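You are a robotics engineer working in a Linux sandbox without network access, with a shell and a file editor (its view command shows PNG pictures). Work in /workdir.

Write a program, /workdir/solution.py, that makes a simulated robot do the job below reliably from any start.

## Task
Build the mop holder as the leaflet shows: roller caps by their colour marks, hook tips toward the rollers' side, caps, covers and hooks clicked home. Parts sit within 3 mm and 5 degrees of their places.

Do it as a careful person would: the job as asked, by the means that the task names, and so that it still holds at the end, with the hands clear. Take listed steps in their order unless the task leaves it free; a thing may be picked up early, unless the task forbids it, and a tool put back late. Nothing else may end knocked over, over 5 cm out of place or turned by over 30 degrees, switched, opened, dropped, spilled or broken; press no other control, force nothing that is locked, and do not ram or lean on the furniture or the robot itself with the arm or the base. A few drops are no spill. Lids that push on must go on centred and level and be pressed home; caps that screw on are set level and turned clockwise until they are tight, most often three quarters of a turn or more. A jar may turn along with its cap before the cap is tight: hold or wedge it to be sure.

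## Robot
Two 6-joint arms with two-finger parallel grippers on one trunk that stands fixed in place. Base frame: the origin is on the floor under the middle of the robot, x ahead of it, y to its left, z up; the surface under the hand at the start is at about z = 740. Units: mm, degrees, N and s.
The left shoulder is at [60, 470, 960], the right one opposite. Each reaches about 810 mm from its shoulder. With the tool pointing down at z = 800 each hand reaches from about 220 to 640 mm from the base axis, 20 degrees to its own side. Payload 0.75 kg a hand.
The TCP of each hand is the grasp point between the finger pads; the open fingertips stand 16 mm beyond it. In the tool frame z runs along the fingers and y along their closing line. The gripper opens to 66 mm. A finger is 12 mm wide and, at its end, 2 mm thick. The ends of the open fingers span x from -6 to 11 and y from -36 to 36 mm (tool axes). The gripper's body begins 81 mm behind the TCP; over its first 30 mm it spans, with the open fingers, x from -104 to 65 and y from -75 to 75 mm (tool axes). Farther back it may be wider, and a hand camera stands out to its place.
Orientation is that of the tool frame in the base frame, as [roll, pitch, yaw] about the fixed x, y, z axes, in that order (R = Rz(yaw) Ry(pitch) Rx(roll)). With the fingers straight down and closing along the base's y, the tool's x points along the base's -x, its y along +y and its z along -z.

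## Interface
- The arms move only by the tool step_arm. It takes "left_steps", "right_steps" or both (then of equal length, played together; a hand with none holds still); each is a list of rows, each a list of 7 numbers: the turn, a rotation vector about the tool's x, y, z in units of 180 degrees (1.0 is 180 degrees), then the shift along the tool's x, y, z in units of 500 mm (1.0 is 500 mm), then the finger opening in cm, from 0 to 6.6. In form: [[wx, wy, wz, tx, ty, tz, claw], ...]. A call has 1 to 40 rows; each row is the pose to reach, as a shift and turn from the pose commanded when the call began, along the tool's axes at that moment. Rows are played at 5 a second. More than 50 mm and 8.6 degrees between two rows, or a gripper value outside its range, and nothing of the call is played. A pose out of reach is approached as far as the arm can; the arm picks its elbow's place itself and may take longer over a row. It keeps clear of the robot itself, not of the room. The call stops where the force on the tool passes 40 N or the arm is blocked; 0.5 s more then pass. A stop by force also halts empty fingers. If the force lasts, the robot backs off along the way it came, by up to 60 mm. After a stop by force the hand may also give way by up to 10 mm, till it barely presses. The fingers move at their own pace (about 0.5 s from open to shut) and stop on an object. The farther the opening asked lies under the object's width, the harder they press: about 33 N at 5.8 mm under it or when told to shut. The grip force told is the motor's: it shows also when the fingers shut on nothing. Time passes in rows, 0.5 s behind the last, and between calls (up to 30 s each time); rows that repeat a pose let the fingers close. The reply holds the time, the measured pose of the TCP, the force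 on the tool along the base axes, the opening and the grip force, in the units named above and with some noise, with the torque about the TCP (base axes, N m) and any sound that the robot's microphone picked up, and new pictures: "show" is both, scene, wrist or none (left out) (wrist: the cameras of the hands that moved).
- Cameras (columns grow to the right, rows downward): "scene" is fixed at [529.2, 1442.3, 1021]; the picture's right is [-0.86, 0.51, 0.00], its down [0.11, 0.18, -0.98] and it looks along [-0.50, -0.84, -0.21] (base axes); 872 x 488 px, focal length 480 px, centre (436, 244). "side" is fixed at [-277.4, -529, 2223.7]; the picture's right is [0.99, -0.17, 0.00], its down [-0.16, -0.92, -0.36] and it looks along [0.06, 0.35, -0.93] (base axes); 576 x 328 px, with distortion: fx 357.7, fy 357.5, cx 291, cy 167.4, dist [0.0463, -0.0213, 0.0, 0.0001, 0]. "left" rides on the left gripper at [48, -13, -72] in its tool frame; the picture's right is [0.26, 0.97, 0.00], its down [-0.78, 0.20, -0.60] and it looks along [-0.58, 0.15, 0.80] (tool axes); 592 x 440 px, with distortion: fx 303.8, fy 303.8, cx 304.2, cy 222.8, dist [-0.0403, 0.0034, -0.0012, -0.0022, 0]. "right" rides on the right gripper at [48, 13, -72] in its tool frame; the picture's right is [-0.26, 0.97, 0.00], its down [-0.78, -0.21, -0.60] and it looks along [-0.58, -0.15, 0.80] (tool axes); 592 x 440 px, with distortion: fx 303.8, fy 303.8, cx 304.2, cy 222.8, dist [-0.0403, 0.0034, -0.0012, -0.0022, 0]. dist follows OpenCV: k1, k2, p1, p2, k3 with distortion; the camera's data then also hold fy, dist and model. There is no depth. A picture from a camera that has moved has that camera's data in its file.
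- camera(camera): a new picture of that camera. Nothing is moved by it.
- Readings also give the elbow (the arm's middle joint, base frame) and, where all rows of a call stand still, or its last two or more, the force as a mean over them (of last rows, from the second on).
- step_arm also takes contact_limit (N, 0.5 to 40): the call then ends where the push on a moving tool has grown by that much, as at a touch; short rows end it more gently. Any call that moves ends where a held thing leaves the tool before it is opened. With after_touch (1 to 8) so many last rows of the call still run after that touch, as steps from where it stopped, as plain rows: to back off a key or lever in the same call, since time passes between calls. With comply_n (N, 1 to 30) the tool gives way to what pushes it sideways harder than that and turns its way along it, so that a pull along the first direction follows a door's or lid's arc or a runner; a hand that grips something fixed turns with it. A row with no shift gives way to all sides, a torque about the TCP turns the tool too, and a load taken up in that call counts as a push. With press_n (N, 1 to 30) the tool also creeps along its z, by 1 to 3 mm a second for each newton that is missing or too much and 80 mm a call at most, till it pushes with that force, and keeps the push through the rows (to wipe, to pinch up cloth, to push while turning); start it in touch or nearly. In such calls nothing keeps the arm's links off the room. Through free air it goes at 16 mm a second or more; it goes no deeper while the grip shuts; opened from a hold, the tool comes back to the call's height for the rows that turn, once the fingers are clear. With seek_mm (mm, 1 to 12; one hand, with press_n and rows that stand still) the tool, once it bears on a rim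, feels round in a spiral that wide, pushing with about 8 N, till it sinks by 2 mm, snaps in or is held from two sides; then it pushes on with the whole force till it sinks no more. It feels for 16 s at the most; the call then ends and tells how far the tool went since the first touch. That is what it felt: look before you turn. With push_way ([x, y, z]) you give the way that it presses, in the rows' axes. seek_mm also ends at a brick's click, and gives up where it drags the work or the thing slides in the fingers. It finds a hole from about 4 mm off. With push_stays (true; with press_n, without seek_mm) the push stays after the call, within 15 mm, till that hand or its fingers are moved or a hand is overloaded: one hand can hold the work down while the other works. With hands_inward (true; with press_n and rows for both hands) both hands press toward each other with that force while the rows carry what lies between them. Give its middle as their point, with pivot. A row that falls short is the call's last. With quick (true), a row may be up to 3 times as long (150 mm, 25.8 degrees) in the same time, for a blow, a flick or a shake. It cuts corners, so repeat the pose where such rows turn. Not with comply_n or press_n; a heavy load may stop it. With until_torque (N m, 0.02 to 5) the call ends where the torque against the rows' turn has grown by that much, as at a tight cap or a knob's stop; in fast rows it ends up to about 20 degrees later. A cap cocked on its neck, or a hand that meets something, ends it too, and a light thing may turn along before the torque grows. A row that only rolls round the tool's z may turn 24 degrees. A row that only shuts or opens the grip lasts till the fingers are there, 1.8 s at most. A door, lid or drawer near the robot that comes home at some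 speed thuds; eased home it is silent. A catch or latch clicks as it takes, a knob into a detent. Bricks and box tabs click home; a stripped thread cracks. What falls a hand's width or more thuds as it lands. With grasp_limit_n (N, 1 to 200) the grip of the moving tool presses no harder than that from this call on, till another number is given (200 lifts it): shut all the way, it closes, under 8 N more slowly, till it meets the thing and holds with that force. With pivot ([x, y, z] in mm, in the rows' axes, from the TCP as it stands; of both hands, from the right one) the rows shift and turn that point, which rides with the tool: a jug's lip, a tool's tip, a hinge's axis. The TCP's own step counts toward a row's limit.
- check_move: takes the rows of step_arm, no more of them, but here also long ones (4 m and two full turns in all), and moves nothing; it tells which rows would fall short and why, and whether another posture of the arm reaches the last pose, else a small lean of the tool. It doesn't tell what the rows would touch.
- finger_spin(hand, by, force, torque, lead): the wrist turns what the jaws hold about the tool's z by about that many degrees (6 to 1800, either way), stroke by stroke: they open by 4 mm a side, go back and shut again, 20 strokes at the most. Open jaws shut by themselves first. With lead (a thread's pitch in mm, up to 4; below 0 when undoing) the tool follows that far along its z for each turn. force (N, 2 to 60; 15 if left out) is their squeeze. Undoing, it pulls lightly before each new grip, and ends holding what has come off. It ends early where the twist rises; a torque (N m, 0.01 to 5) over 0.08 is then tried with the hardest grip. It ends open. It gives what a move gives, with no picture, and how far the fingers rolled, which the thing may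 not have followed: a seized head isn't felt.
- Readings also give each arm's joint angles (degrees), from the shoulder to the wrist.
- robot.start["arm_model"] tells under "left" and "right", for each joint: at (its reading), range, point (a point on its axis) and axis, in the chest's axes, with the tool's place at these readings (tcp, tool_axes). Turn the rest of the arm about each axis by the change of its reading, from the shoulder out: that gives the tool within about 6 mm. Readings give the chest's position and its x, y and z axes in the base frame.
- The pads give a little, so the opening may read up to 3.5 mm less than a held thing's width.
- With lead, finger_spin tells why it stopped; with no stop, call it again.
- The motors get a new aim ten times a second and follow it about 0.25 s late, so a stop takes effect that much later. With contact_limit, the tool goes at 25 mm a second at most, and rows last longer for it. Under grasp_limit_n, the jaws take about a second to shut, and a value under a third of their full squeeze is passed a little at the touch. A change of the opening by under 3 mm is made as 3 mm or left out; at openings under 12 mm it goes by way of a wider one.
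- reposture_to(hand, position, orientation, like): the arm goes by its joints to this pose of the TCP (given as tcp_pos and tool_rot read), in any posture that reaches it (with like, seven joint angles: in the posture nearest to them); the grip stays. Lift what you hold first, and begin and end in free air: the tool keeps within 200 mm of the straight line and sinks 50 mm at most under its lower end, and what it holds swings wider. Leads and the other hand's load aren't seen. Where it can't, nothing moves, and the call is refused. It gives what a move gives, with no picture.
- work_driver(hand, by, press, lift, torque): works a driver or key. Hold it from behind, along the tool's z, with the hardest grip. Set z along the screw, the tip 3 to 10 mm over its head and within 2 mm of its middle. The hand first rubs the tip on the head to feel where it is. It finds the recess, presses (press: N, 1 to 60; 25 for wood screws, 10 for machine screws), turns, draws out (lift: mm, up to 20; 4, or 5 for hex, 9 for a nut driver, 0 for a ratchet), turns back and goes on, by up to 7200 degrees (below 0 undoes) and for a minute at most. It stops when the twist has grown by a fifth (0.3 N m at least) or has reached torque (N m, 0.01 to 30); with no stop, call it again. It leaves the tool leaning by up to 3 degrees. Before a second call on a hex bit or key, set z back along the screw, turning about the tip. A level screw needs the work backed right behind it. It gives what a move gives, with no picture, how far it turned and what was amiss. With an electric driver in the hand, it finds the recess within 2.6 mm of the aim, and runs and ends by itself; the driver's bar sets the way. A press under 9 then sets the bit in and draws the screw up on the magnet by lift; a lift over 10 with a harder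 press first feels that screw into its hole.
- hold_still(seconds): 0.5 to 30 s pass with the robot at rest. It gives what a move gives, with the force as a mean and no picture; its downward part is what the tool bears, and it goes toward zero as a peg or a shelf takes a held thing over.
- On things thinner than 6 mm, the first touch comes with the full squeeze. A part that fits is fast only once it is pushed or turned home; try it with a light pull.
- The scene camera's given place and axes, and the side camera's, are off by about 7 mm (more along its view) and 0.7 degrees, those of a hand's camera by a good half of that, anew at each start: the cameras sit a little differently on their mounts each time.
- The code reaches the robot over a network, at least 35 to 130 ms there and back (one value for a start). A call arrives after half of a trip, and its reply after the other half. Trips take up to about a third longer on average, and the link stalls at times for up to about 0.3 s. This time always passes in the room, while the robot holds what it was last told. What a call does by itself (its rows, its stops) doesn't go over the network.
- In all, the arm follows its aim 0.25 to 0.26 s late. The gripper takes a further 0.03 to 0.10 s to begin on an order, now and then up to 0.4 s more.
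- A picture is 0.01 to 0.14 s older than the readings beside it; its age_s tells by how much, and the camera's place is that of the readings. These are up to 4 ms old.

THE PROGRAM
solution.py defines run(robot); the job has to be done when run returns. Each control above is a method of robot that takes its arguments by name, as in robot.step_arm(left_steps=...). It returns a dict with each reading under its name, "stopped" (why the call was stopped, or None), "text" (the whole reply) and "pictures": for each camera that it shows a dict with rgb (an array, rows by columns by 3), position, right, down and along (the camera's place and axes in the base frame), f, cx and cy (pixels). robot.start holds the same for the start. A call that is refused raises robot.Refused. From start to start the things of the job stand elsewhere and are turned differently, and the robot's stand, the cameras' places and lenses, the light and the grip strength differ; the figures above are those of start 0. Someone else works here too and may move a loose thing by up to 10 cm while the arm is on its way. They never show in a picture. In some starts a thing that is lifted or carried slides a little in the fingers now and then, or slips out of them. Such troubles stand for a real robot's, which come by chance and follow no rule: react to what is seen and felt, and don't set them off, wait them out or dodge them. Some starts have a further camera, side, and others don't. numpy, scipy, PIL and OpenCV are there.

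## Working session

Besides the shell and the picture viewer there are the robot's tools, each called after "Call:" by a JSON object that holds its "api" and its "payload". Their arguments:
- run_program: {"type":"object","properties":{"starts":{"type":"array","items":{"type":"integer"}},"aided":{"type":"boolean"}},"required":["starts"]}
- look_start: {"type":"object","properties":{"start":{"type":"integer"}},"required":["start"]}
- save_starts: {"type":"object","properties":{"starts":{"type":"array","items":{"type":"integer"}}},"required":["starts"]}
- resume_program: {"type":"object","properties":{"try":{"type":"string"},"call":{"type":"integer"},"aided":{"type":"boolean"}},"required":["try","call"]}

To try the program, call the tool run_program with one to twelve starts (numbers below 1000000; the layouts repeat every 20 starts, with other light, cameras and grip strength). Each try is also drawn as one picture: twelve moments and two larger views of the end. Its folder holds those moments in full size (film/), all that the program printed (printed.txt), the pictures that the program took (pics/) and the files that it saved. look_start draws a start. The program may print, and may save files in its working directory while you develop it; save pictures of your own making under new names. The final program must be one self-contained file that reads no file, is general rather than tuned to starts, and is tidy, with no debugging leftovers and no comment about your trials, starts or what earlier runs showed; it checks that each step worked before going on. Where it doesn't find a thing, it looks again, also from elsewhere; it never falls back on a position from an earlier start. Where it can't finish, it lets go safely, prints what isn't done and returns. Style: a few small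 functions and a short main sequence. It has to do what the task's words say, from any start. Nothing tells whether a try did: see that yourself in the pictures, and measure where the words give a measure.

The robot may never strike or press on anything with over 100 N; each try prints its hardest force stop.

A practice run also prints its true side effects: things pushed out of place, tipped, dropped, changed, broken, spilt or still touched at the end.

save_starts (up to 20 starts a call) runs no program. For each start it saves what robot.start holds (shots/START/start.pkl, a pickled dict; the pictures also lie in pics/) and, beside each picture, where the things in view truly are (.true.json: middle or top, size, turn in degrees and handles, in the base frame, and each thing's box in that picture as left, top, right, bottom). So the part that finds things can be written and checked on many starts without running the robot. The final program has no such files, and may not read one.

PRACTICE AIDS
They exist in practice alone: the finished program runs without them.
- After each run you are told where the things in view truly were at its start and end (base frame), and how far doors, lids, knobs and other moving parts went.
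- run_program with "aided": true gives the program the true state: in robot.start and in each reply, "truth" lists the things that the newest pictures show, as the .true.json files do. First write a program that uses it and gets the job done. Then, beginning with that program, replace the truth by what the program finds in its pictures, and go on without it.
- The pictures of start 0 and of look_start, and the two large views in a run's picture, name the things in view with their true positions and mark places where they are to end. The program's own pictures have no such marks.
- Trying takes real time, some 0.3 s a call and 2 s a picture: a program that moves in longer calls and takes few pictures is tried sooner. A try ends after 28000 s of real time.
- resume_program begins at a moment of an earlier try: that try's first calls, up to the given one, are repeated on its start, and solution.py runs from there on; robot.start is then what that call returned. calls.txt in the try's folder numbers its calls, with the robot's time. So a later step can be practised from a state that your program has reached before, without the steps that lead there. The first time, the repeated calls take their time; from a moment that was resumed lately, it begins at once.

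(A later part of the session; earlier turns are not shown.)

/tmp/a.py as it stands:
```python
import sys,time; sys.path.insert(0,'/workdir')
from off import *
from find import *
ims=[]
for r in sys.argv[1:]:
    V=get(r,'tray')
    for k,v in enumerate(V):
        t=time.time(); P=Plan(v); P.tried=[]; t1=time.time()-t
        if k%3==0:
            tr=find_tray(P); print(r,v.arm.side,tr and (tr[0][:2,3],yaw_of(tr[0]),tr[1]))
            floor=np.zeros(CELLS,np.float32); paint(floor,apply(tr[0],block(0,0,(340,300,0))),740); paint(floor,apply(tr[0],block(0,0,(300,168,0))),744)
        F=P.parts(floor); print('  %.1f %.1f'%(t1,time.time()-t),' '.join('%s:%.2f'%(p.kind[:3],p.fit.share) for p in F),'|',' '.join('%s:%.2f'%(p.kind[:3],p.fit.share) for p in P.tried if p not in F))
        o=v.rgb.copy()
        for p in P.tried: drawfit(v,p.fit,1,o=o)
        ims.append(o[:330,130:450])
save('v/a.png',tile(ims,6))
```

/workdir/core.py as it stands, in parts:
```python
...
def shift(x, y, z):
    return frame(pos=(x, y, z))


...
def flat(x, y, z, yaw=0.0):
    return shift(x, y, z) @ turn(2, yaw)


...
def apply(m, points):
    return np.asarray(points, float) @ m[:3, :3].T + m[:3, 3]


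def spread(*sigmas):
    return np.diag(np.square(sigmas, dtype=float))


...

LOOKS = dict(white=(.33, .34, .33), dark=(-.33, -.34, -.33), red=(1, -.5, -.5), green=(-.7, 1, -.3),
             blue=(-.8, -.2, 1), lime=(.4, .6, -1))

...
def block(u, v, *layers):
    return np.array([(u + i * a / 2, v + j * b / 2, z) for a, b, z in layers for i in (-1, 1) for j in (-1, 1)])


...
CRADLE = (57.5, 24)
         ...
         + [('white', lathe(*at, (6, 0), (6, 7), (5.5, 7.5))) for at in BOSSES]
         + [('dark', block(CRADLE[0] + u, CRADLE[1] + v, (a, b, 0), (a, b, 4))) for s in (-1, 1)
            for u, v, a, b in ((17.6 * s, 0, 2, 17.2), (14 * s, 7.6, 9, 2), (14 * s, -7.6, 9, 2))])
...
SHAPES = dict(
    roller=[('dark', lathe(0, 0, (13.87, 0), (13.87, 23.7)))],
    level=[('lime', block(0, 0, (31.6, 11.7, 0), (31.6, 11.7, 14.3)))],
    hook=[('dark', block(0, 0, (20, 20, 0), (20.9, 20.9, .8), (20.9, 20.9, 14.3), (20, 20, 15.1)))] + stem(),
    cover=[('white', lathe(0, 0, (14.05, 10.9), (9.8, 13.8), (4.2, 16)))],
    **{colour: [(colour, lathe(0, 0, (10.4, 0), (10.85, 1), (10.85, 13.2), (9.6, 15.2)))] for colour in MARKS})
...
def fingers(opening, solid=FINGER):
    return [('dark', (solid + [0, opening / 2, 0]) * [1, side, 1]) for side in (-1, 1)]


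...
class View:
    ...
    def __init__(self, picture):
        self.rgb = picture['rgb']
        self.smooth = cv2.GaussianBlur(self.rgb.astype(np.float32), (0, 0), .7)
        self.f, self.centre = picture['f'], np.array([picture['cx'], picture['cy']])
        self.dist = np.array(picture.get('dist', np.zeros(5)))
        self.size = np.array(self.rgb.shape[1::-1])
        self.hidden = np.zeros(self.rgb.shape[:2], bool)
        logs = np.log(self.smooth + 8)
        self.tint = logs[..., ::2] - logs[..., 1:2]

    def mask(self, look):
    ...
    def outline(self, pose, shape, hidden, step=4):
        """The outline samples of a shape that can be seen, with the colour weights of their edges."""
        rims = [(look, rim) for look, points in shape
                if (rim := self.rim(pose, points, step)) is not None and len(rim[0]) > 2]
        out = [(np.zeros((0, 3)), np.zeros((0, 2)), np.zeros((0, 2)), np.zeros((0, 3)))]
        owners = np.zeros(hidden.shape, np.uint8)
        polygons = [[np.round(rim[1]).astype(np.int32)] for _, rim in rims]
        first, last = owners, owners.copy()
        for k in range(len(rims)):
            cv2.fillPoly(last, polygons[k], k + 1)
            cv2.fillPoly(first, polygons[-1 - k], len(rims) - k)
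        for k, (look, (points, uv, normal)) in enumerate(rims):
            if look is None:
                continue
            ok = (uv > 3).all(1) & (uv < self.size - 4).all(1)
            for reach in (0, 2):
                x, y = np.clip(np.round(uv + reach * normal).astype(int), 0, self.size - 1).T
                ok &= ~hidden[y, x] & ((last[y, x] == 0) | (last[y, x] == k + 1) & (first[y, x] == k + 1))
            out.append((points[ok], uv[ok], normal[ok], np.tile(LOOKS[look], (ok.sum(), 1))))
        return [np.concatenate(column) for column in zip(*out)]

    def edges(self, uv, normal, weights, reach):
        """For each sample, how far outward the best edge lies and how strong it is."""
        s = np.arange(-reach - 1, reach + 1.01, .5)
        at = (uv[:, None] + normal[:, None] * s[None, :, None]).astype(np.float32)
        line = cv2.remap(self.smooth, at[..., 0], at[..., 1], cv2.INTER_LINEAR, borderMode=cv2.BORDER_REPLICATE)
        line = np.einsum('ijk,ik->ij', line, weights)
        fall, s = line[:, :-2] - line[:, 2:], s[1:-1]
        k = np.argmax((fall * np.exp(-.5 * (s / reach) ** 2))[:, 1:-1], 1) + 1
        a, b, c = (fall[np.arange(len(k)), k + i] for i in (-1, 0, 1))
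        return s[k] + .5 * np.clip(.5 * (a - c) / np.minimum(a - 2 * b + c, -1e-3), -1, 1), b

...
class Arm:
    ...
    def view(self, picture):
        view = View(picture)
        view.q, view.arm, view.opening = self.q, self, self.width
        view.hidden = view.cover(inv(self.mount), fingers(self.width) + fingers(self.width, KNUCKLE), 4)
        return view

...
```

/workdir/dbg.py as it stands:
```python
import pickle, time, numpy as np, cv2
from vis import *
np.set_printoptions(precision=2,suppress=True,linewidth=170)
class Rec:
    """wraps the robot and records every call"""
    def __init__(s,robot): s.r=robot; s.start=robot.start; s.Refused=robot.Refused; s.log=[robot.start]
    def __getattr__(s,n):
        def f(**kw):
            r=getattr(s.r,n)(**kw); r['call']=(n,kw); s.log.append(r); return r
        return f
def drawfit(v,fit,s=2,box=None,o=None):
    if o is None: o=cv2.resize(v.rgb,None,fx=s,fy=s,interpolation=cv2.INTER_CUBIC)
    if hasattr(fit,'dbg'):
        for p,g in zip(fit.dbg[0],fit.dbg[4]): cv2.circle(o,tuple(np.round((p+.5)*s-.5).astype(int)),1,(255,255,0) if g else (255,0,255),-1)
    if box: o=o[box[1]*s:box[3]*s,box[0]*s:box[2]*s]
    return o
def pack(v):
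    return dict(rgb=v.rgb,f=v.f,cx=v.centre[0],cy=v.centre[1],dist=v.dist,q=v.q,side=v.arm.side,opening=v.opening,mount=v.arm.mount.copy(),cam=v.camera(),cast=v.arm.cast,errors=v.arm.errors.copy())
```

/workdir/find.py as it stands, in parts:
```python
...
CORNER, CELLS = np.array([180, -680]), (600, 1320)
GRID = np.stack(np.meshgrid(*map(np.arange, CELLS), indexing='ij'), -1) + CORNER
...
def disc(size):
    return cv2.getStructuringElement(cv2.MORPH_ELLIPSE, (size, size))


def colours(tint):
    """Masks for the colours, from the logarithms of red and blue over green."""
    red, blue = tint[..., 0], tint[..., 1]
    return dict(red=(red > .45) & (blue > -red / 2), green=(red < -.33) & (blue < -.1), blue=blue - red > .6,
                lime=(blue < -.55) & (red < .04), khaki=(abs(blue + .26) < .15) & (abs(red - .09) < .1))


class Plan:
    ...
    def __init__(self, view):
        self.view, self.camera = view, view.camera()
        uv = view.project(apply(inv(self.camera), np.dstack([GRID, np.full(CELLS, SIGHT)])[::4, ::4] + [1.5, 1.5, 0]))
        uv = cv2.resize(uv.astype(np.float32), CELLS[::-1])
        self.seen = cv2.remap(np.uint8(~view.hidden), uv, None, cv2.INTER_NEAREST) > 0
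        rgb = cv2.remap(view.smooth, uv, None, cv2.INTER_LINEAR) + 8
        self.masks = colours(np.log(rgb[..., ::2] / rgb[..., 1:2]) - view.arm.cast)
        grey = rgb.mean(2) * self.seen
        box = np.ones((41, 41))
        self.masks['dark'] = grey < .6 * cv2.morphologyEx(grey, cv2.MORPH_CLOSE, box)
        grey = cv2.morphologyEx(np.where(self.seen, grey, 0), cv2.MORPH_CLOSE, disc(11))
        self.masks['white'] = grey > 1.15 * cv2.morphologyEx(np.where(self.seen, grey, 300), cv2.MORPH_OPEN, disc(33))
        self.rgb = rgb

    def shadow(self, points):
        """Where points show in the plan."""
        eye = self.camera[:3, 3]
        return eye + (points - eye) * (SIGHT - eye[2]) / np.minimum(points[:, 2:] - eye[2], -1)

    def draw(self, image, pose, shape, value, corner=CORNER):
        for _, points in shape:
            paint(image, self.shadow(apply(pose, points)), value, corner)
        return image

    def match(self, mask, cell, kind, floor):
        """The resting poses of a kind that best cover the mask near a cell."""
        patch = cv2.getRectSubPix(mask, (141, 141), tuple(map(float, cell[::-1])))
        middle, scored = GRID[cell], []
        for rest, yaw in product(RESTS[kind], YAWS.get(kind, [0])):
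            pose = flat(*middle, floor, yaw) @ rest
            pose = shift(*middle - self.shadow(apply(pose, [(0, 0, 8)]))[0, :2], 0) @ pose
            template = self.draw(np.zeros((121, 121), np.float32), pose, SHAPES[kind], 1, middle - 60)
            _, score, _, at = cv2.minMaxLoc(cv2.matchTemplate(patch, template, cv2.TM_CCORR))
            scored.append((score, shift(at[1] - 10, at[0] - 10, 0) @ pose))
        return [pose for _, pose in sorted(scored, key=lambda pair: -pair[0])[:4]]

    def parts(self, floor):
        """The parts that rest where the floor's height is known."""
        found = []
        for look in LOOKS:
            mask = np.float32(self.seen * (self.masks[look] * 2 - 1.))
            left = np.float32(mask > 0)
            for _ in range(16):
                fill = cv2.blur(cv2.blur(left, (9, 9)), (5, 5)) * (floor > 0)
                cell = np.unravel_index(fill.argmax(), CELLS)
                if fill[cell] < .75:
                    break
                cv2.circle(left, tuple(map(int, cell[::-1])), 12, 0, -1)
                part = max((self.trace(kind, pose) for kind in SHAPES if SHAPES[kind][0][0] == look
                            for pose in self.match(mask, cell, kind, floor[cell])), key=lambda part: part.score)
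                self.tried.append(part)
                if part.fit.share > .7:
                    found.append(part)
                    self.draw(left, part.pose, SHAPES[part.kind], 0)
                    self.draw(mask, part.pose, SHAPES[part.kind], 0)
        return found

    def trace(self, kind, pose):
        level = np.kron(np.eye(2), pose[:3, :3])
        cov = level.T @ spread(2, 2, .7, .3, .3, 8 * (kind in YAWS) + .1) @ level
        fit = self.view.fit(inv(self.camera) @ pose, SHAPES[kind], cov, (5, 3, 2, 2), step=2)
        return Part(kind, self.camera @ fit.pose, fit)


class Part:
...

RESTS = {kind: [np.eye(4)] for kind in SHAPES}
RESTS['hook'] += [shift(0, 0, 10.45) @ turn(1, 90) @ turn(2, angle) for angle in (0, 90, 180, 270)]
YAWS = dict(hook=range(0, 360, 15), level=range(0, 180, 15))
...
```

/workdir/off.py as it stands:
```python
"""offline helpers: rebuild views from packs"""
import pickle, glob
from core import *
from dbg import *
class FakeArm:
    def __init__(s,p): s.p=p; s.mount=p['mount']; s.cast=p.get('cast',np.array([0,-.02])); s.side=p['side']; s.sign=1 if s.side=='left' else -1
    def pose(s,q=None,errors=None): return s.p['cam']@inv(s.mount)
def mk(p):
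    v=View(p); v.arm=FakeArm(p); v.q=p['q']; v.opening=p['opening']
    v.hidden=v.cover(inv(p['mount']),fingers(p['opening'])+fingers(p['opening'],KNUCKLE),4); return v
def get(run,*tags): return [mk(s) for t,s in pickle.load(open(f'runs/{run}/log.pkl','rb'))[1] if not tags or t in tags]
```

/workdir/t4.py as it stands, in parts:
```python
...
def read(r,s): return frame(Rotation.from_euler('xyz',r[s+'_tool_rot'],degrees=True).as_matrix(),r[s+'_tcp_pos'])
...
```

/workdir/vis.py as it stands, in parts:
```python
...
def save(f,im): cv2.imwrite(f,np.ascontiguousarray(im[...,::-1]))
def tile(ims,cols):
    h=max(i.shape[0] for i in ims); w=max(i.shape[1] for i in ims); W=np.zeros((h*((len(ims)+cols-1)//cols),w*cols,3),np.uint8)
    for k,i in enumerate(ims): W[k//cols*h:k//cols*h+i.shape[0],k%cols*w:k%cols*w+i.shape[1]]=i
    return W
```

View /workdir/v/a.png

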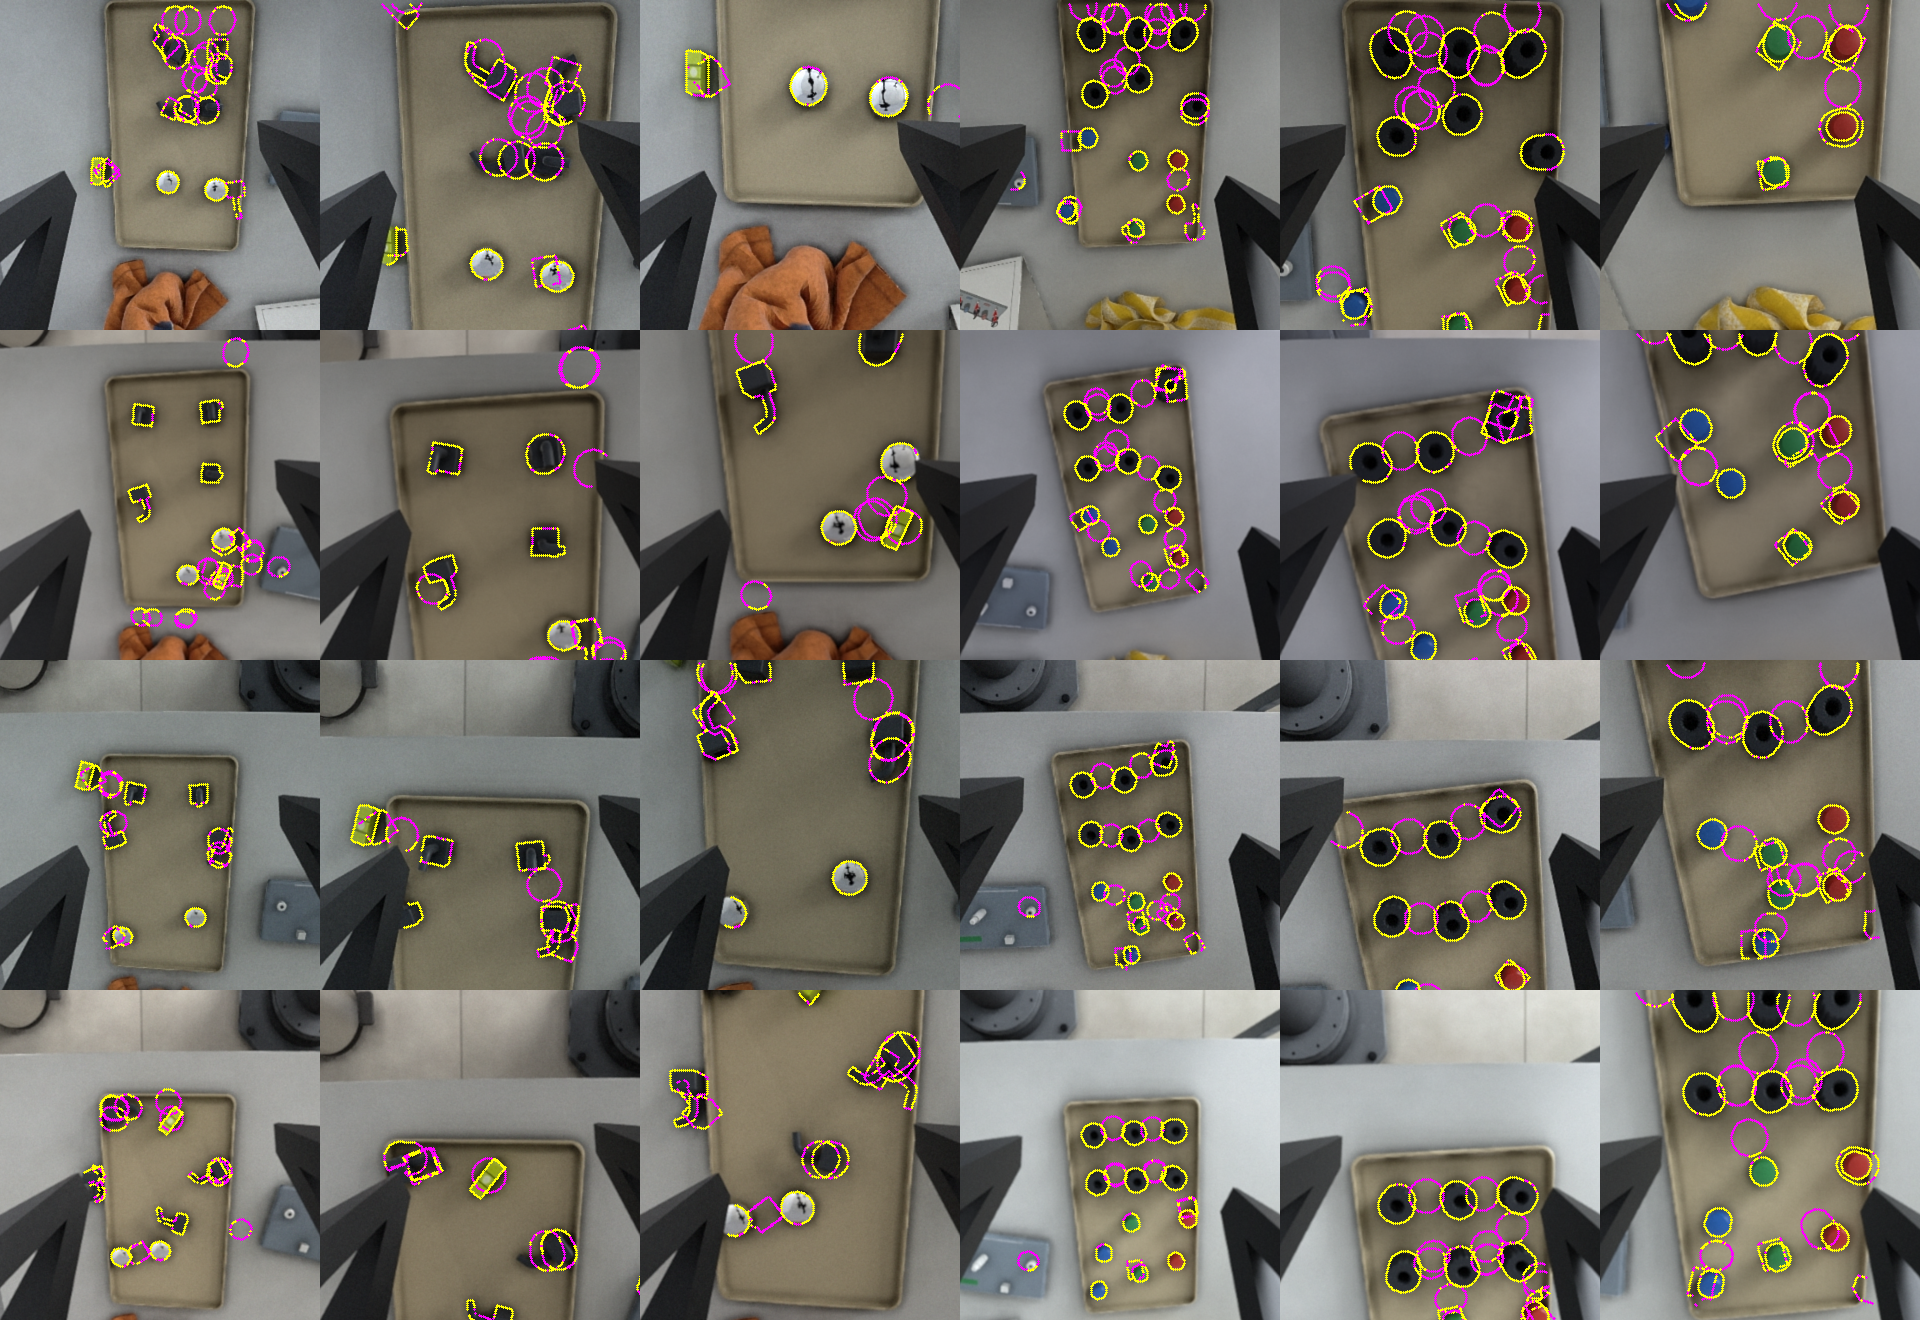

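```bash
cd /workdir && cat > /tmp/b.py <<'E'
import sys,time; sys.path.insert(0,'/workdir')
from off import *
from find import *
ims=[]
for r,k in (('016_start20',1),('016_start24',2),('016_start30',2),('016_start30',1),('016_start21',4)):
    v=get(r,'tray')[k]
    c=lambda im: cv2.resize(im[:260,150:470],None,fx=1.2,fy=1.2,interpolation=cv2.INTER_NEAREST)
    cm=lambda a,lo,hi: cv2.applyColorMap(np.uint8(np.clip((a-lo)/(hi-lo),0,1)*255),cv2.COLORMAP_TURBO)[...,::-1]
    t=v.tint-v.arm.cast
    ims+=[c(v.rgb),c(cm(v.smooth.mean(2),0,255)),c(cm(v.smooth[...,2],0,255)),c(cm(t[...,1]-t[...,0],-.5,.3))]
save('v/a.png',tile(ims,4))
E
python3 /tmp/b.py
```

```text
(no output)
```

View /workdir/v/a.png

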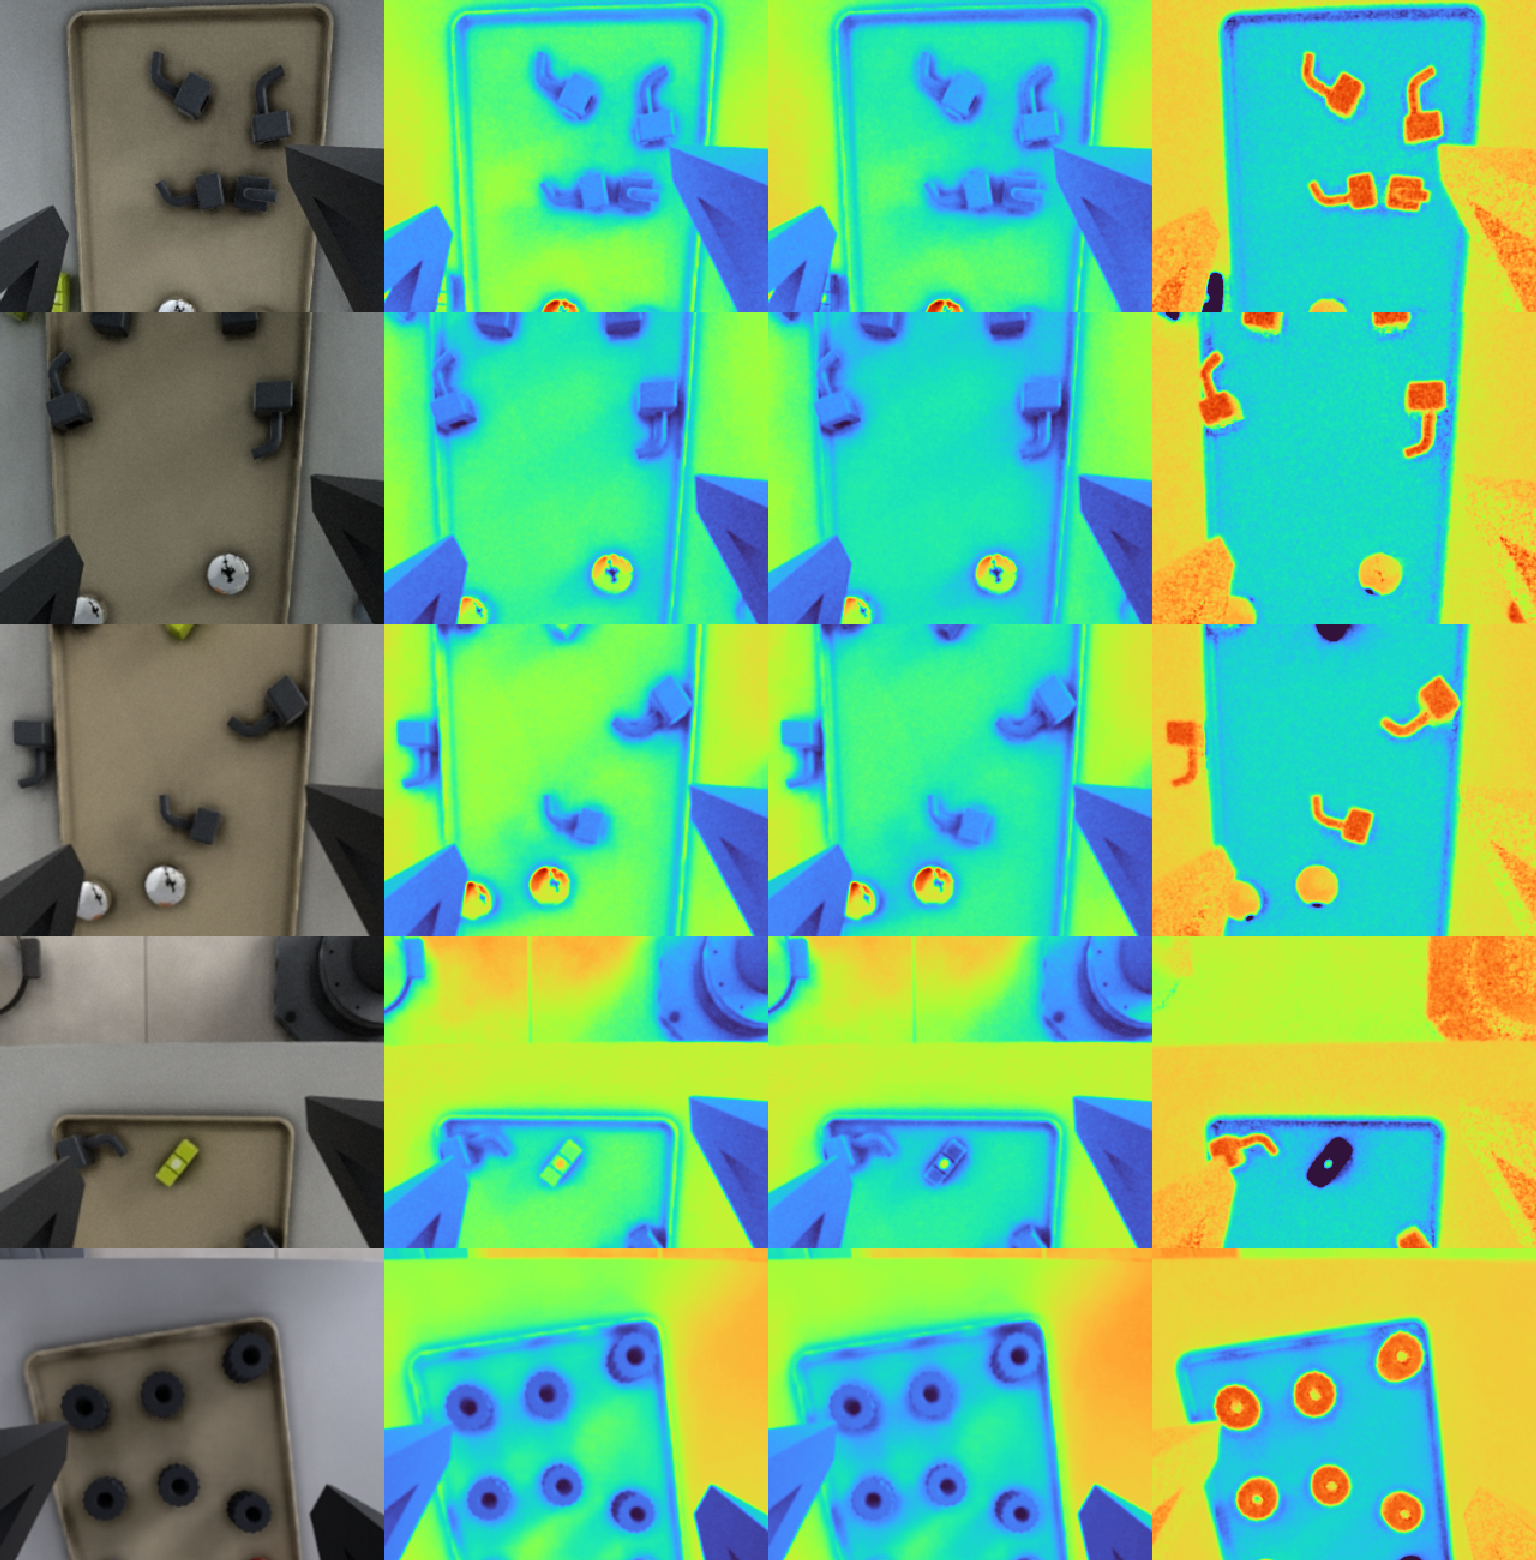

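```bash
cd /workdir && python3 - <<'E'
s=open('core.py').read()
s=s.replace('''LOOKS = dict(white=(.33, .34, .33), dark=(-.33, -.34, -.33), red=(1, -.5, -.5), green=(-.7, 1, -.3),
             blue=(-.8, -.2, 1), lime=(.4, .6, -1))''','''LOOKS = dict(white=(.33, .34, .33, 0), black=(-.33, -.34, -.33, 0), slate=(-.2, -.2, -.2, 60), red=(1, -.5, -.5, 0),
             green=(-.7, 1, -.3, 0), blue=(-.8, -.2, 1, 0), lime=(.4, .6, -1, 0))''')
s=s.replace("[('dark', block(CRADLE","[('black', block(CRADLE").replace("[('dark', (solid","[('black', (solid").replace("'dark'","'slate'")
s=s.replace('''        self.smooth = cv2.GaussianBlur(self.rgb.astype(np.float32), (0, 0), .7)
''','''        smooth = cv2.GaussianBlur(self.rgb.astype(np.float32), (0, 0), .7)
        self.tint = np.log((smooth[..., ::2] + 8) / (smooth[..., 1:2] + 8))
        self.layers = np.dstack([smooth, self.tint[..., 1] - self.tint[..., 0]])
''')
s=s.replace('''        logs = np.log(self.smooth + 8)
        self.tint = logs[..., ::2] - logs[..., 1:2]
''','')
s=s.replace('cv2.remap(self.smooth,','cv2.remap(self.layers,').replace("np.zeros((0, 2)), np.zeros((0, 3)))]","np.zeros((0, 2)), np.zeros((0, 4)))]")
open('core.py','w').write(s)
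s=open('find.py').read()
s=s.replace("cv2.remap(view.smooth, uv, None, cv2.INTER_LINEAR) + 8","cv2.remap(view.layers, uv, None, cv2.INTER_LINEAR)[..., :3] + 8")
i=s.index("        self.masks = colours"); j=s.index("        self.rgb = rgb")
s=s[:i]+'''        tint = np.log(rgb[..., ::2] / rgb[..., 1:2]) - view.arm.cast
        self.masks, cool, grey = colours(tint), cv2.blur(tint[..., 1] - tint[..., 0], (3, 3)), rgb.mean(2) * self.seen
        shade = grey / (cv2.morphologyEx(grey, cv2.MORPH_CLOSE, np.ones((41, 41))) + 1)
        self.masks['slate'] = (shade < .65) & (abs(cool - .22) < .15) | (shade < .22) & (cool > -.1)
        grey = cv2.morphologyEx(grey, cv2.MORPH_CLOSE, disc(9)) + 300 * ~self.seen
        self.masks['white'] = (grey > 1.15 * cv2.morphologyEx(grey, cv2.MORPH_OPEN, disc(33))) & (abs(cool) < .14)
'''+s[j:]
s=s.replace("for look in LOOKS:","for look in dict.fromkeys(shape[0][0] for shape in SHAPES.values()):")
s=s.replace("fill[cell] < .75","fill[cell] < .6")
open('find.py','w').write(s)
E
sed -i "s/print(r,v.arm.side,tr and (tr\[0\]\[:2,3\],yaw_of(tr\[0\]),tr\[1\]))/print(r,v.arm.side,tr and tr[0][:2,3])/; s/'  %.1f %.1f'%(t1,time.time()-t),//" /tmp/a.py; python3 /tmp/a.py 016_start20 016_start21 016_start24 016_start30 | cut -c1-200
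```

```text
016_start20 right [ 402.5 -423.5]
hoo:0.73 hoo:0.76 lev:0.97 cov:1.00 cov:1.00 | hoo:0.60 rol:0.47 cov:0.50 cov:0.57 cov:0.57 cov:0.37
hoo:0.73 hoo:0.79 lev:1.00 cov:0.96 cov:1.00 | hoo:0.59 rol:0.42 cov:0.32
lev:0.86 cov:0.80 cov:0.80 | cov:0.35 cov:0.26 cov:0.14 cov:0.29
016_start20 left [400. 277.]
rol:0.85 rol:0.78 rol:0.98 rol:0.90 rol:0.81 red:1.00 red:1.00 blu:1.00 blu:0.93 gre:0.90 gre:0.93 | rol:0.69 hoo:0.42 hoo:0.46 rol:0.00 cov:0.26 cov:0.26 cov:0.26 cov:0.44 cov:0.27 cov:0.25
rol:0.81 rol:0.88 rol:0.84 rol:0.90 rol:1.00 rol:0.73 red:0.81 red:1.00 blu:1.00 blu:0.98 gre:0.86 gre:0.95 | hoo:0.38 hoo:0.49 hoo:0.06 lev:0.00 cov:0.30 cov:0.25 cov:0.17 cov:0.34 cov:0.03
red:1.00 red:1.00 blu:1.00 gre:1.00 gre:0.93 | hoo:0.52 hoo:0.40 cov:0.20 cov:0.13
016_start21 right [ 443.35 -319.68]
hoo:0.74 hoo:0.86 hoo:1.00 hoo:1.00 lev:1.00 cov:1.00 cov:0.90 | cov:0.30 cov:0.27 cov:0.24 cov:0.44 cov:0.36 cov:0.30 cov:0.16 cov:0.39 cov:0.34 cov:0.29 cov:0.50
hoo:0.98 hoo:0.89 hoo:0.72 hoo:0.91 lev:1.00 cov:0.98 cov:0.98 | cov:0.19 cov:0.19 cov:0.25 cov:0.32 cov:0.12 cov:0.17 cov:0.36 cov:0.20 cov:0.17 cov:0.23
hoo:0.78 lev:1.00 cov:0.94 cov:0.98 | rol:0.59 cov:0.49 cov:0.44
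016_start21 left [444.79 372.42]
rol:0.93 red:0.93 red:0.93 blu:1.00 blu:1.00 gre:1.00 gre:0.93 | rol:0.63 rol:0.65 rol:0.61 rol:0.61 rol:0.64 hoo:0.16 hoo:0.48
rol:0.97 rol:0.98 rol:0.86 rol:0.75 red:1.00 red:0.83 blu:1.00 blu:1.00 gre:0.83 gre:0.76 | rol:0.67 rol:0.68 hoo:0.27 hoo:0.10 rol:0.66 lev:0.00 lev:0.00 cov:0.60
rol:1.00 rol:1.00 red:1.00 red:0.93 blu:1.00 blu:1.00 gre:1.00 gre:1.00 | rol:0.67 hoo:0.52 rol:0.67 hoo:0.55 cov:0.27
016_start24 right [ 499.76 -374.84]
hoo:0.70 hoo:0.88 hoo:0.89 hoo:0.89 lev:1.00 cov:0.93 cov:0.90 | cov:0.22
hoo:0.82 hoo:0.86 hoo:0.90 lev:1.00 cov:0.95 cov:0.80 | cov:0.00
hoo:0.75 hoo:0.74 hoo:0.90 cov:1.00 cov:0.90 | hoo:0.69 cov:0.16
016_start24 left [488.95 333.59]
rol:0.90 rol:1.00 rol:0.85 rol:0.76 rol:0.73 red:1.00 red:1.00 blu:1.00 blu:1.00 gre:0.96 gre:0.89 | rol:0.66 rol:0.19 cov:0.12
rol:0.95 rol:0.98 rol:0.74 rol:0.77 rol:0.76 rol:0.72 red:1.00 red:1.00 blu:1.00 blu:0.83 gre:0.95 gre:0.81 | rol:0.68 hoo:0.57 hoo:0.25 lev:0.00 cov:0.38 cov:0.38 cov:0.27 cov:0.65 cov:0.26 cov:0.64 
rol:0.80 rol:0.86 rol:0.81 red:1.00 red:1.00 blu:1.00 blu:1.00 gre:0.98 gre:0.98 | rol:0.44 rol:0.12
016_start30 right [ 505.99 -370.66]
hoo:0.83 hoo:0.76 hoo:0.78 lev:1.00 cov:0.87 cov:0.93 | hoo:0.60 hoo:0.24 cov:0.31
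hoo:1.00 hoo:0.93 lev:1.00 cov:0.79 cov:0.85 | hoo:0.69 rol:0.52
hoo:0.78 hoo:0.90 hoo:0.73 lev:0.88 cov:0.92 cov:0.89 | hoo:0.35 cov:0.24 cov:0.11
016_start30 left [516.18 343.32]
rol:0.74 rol:0.84 rol:0.70 red:1.00 red:1.00 blu:0.81 blu:1.00 gre:0.78 | rol:0.68 rol:0.66 rol:0.68 hoo:0.10 cov:0.16 gre:0.65
rol:0.78 rol:0.97 rol:0.70 rol:0.75 red:0.86 red:0.83 blu:0.88 blu:1.00 gre:0.74 gre:0.71 | rol:0.65 rol:0.68 rol:0.68 hoo:0.45 rol:0.66 hoo:0.27 rol:0.65 lev:0.00 lev:0.00 cov:0.28 cov:0.34 cov:0.55 
rol:0.91 rol:0.92 rol:0.71 rol:0.92 rol:0.94 red:1.00 red:1.00 blu:1.00 blu:0.98 gre:0.93 gre:0.98 | rol:0.23 hoo:0.47 hoo:0.58 cov:0.61
```

View /workdir/v/a.png

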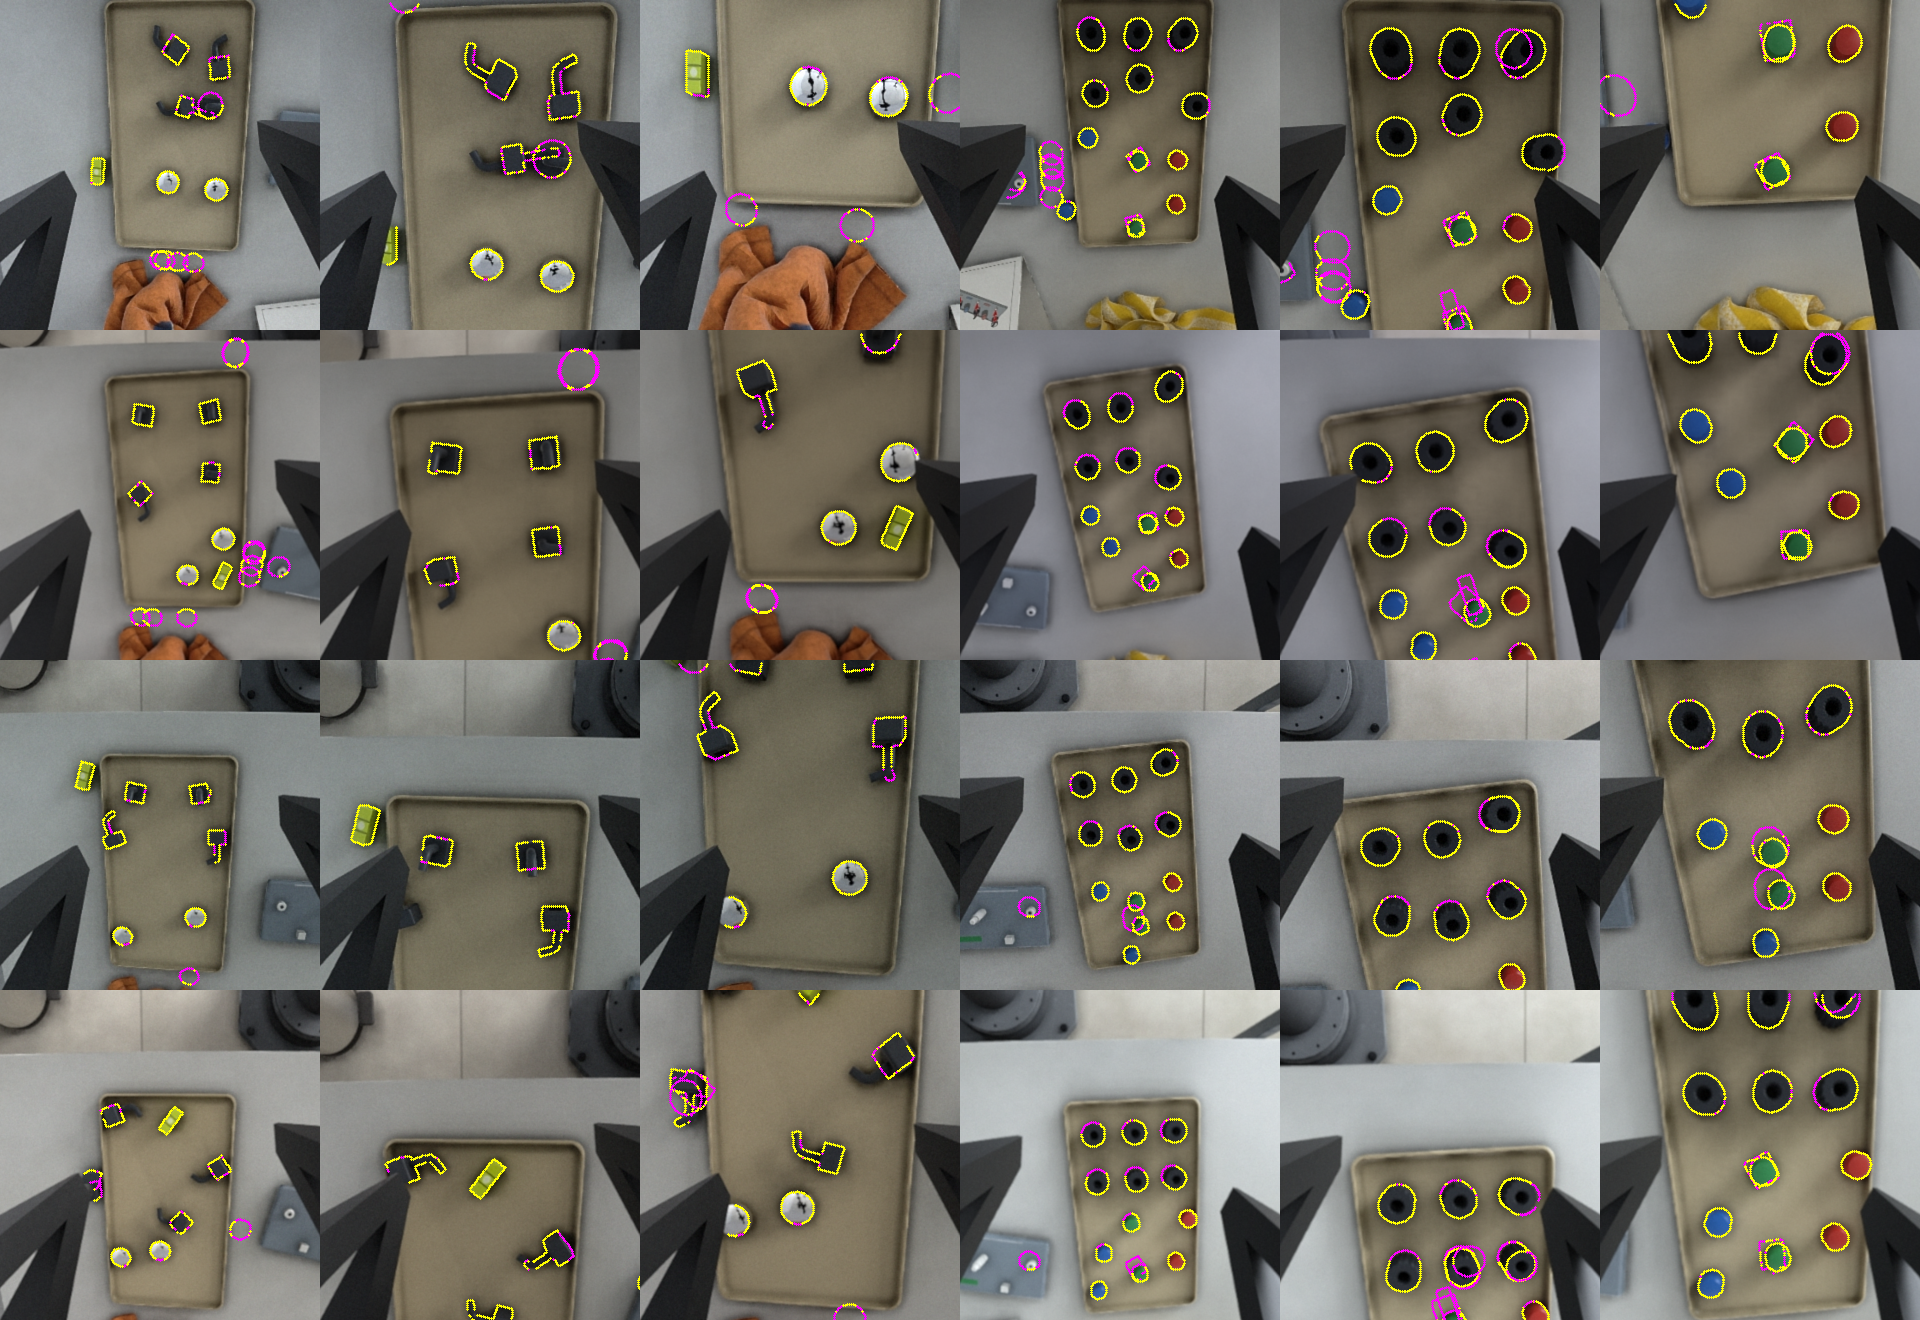

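```bash
cd /workdir && python3 - <<'E'
s=open('find.py').read()
s=s.replace('''        self.masks['slate'] = (shade < .65) & (abs(cool - .22) < .15) | (shade < .22) & (cool > -.1)
''','''        halfway = np.clip(cv2.morphologyEx(cool, cv2.MORPH_OPEN, np.ones((41, 41))) / 2 + .08, -.09, .08)
        self.masks['slate'] = (shade < .75) & (cool > halfway) & (cool < .45) & (tint[..., 0] > -.2)
''')
i=s.index("    def match("); j=s.index("RESTS = {")
s=s[:i]+'''    def match(self, mask, cell, kind, floor):
        """The resting poses of a kind that best cover the mask near a cell."""
        patch = cv2.getRectSubPix(mask, (141, 141), tuple(map(float, cell[::-1])))
        middle, scored = GRID[cell], []
        for rest, yaw in product(RESTS[kind], YAWS.get(kind, [0])):
            pose = flat(*middle, floor, yaw) @ rest
            pose = shift(*middle - self.shadow(apply(pose, [(0, 0, 8)]))[0, :2], 0) @ pose
            template = self.draw(np.zeros((121, 121), np.float32), pose, SHAPES[kind], 1, middle - 60)
            _, score, _, at = cv2.minMaxLoc(cv2.matchTemplate(patch, template, cv2.TM_CCORR))
            scored.append((score, shift(at[1] - 10, at[0] - 10, 0) @ pose))
        return [pose for _, pose in sorted(scored, key=lambda pair: -pair[0])[:5]]

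    def trace(self, mask, kind, pose):
        """Fits a part's outline from a rough pose, and scores how well it covers the mask."""
        level = np.kron(np.eye(2), pose[:3, :3])
        cov = level.T @ spread(2, 2, 1, .3, .3, 8 * (kind in YAWS) + .1) @ level
        fit = self.view.fit(inv(self.camera) @ pose, SHAPES[kind], cov, (4, 3, 2, 2), step=2)
        part = Part(kind, self.camera @ fit.pose)
        inside = mask[self.draw(np.zeros(CELLS, np.uint8), part.pose, SHAPES[kind], 1) > 0]
        part.fit, part.fill, part.score = fit, inside.mean(), inside.sum()
        return part

    def parts(self, floor):
        """The parts that rest where the floor's height is known."""
        found = []
        for look in dict.fromkeys(shape[0][0] for shape in SHAPES.values()):
            mask = np.float32(self.seen * (self.masks[look] * 2 - 1.))
            left = np.float32(mask > 0)
            for _ in range(16):
                fill = cv2.blur(cv2.blur(left, (11, 11)), (7, 7)) * (floor > 0)
                cell = np.unravel_index(fill.argmax(), CELLS)
                if fill[cell] < .7:
                    break
                cv2.circle(left, tuple(map(int, cell[::-1])), 12, 0, -1)
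                part = max((self.trace(mask, kind, pose) for kind in SHAPES if SHAPES[kind][0][0] == look
                            for pose in self.match(mask, cell, kind, floor[cell])), key=lambda part: part.score)
                self.tried.append(part)
                if part.fit.share > .45 and part.fit.share + part.fill > 1.3:
                    found.append(part)
                    self.draw(left, part.pose, SHAPES[part.kind], 0)
                    self.draw(mask, part.pose, SHAPES[part.kind], -1)
        return found


class Part:
    def __init__(self, kind, pose):
        self.kind, self.pose = kind, pose


'''+s[j:]
open('find.py','w').write(s)
s=open('/tmp/a.py').read()
s=s.replace("'%s:%.2f'%(p.kind[:3],p.fit.share)","'%s%d/%d'%(p.kind[:2],99*p.fit.share,99*p.fill)").replace("for p in P.tried if p not in F)","for p in P.tried if p not in F and p.fit.share+p.fill>1)").replace("for p in P.tried: drawfit","for p in F: drawfit")
open('/tmp/a.py','w').write(s)
E
python3 /tmp/a.py 016_start20 016_start21 016_start24 016_start30 | cut -c1-200
```

```text
016_start20 right [ 402.5 -423.5]
ho80/59 ho90/63 le93/67 co99/84 co99/90 | ho46/76 ho45/67
ho67/69 ho74/80 ho81/72 le99/32 co92/77 co99/86 | ho35/77
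le83/57 co78/78 co81/80 | 
016_start20 left [400. 277.]
ho49/88 ho49/86 re99/85 re99/82 bl95/64 bl99/56 gr91/53 gr81/55 | ho35/88 ho26/91 ho36/89 ho32/91
ro84/65 ro88/66 ro87/65 ho44/86 re82/80 re99/82 bl94/60 bl99/63 gr99/61 gr89/61 | ho39/89 ho36/92 ho34/89
re99/84 re97/81 gr99/66 gr94/66 | bl99/19
016_start21 right [ 443.35 -319.68]
ho99/59 ho84/58 ho97/43 ho99/51 le99/85 co99/92 co89/84 | 
ho88/71 ho85/65 ho96/53 ho84/68 le99/87 co99/86 co96/69 | co22/81 co29/74
ho87/56 le99/83 co90/74 co99/82 | ho71/45
016_start21 left [444.79 372.42]
ro96/61 ho48/86 ho49/81 ho53/84 ho52/83 re91/87 re88/82 bl99/45 bl99/47 gr88/48 gr95/60 | ho40/86
ro96/65 ro92/67 ro88/66 ro75/62 re82/77 re99/81 bl99/50 bl99/50 gr94/58 | ho34/89 ho31/88 ho32/89 gr70/46
re96/85 re99/82 bl99/56 bl99/71 gr99/66 gr89/62 | ho49/50 ho35/84 ho29/90
016_start24 right [ 499.76 -374.84]
ho72/72 ho88/59 ho87/65 ho96/59 le96/55 co89/84 co88/76 | 
ho86/70 ho80/67 ho89/73 le99/62 co94/72 co79/64 | 
ho74/55 co99/82 | ho64/62 co84/16
016_start24 left [488.95 333.59]
ho56/89 ho46/88 ho45/88 re99/85 re99/71 bl99/43 bl99/42 gr88/53 gr99/54 | ho34/90 ho42/85 ho42/83
ro69/65 ro93/67 ro95/71 ro79/64 re99/82 re91/72 bl99/49 gr87/58 gr80/51 | ho32/87 ho43/91 ho41/88 ho31/90 co30/83 co36/72 co26/83 bl75/32
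ro86/66 ro77/65 re99/84 re99/82 bl99/50 bl99/63 gr99/59 gr96/64 | ho29/94 ho30/94
016_start30 right [ 505.99 -370.66]
ho74/75 le99/80 co85/84 co92/90 | ho72/54 ho87/38
ho71/65 ho92/61 ho91/57 le99/82 co80/70 co84/75 | 
ho64/68 ho88/69 co89/84 | ho77/24 co88/18
016_start30 left [516.18 343.32]
ho53/84 ho48/85 ho49/82 ho49/81 re91/89 re99/78 | ho30/86 ho37/87 bl99/23 bl91/28 gr73/40
ho51/79 re94/82 re77/67 bl99/33 | ho29/88 ho29/90 ho24/90 ho30/83 ho35/89 ho35/90 ho34/85 ho28/88 bl89/33 gr68/35 gr75/46
ro86/46 ro90/53 ro91/65 ro91/52 re96/87 re99/85 bl96/45 bl99/48 gr94/55 gr94/62 | ho26/92 ho38/89
```

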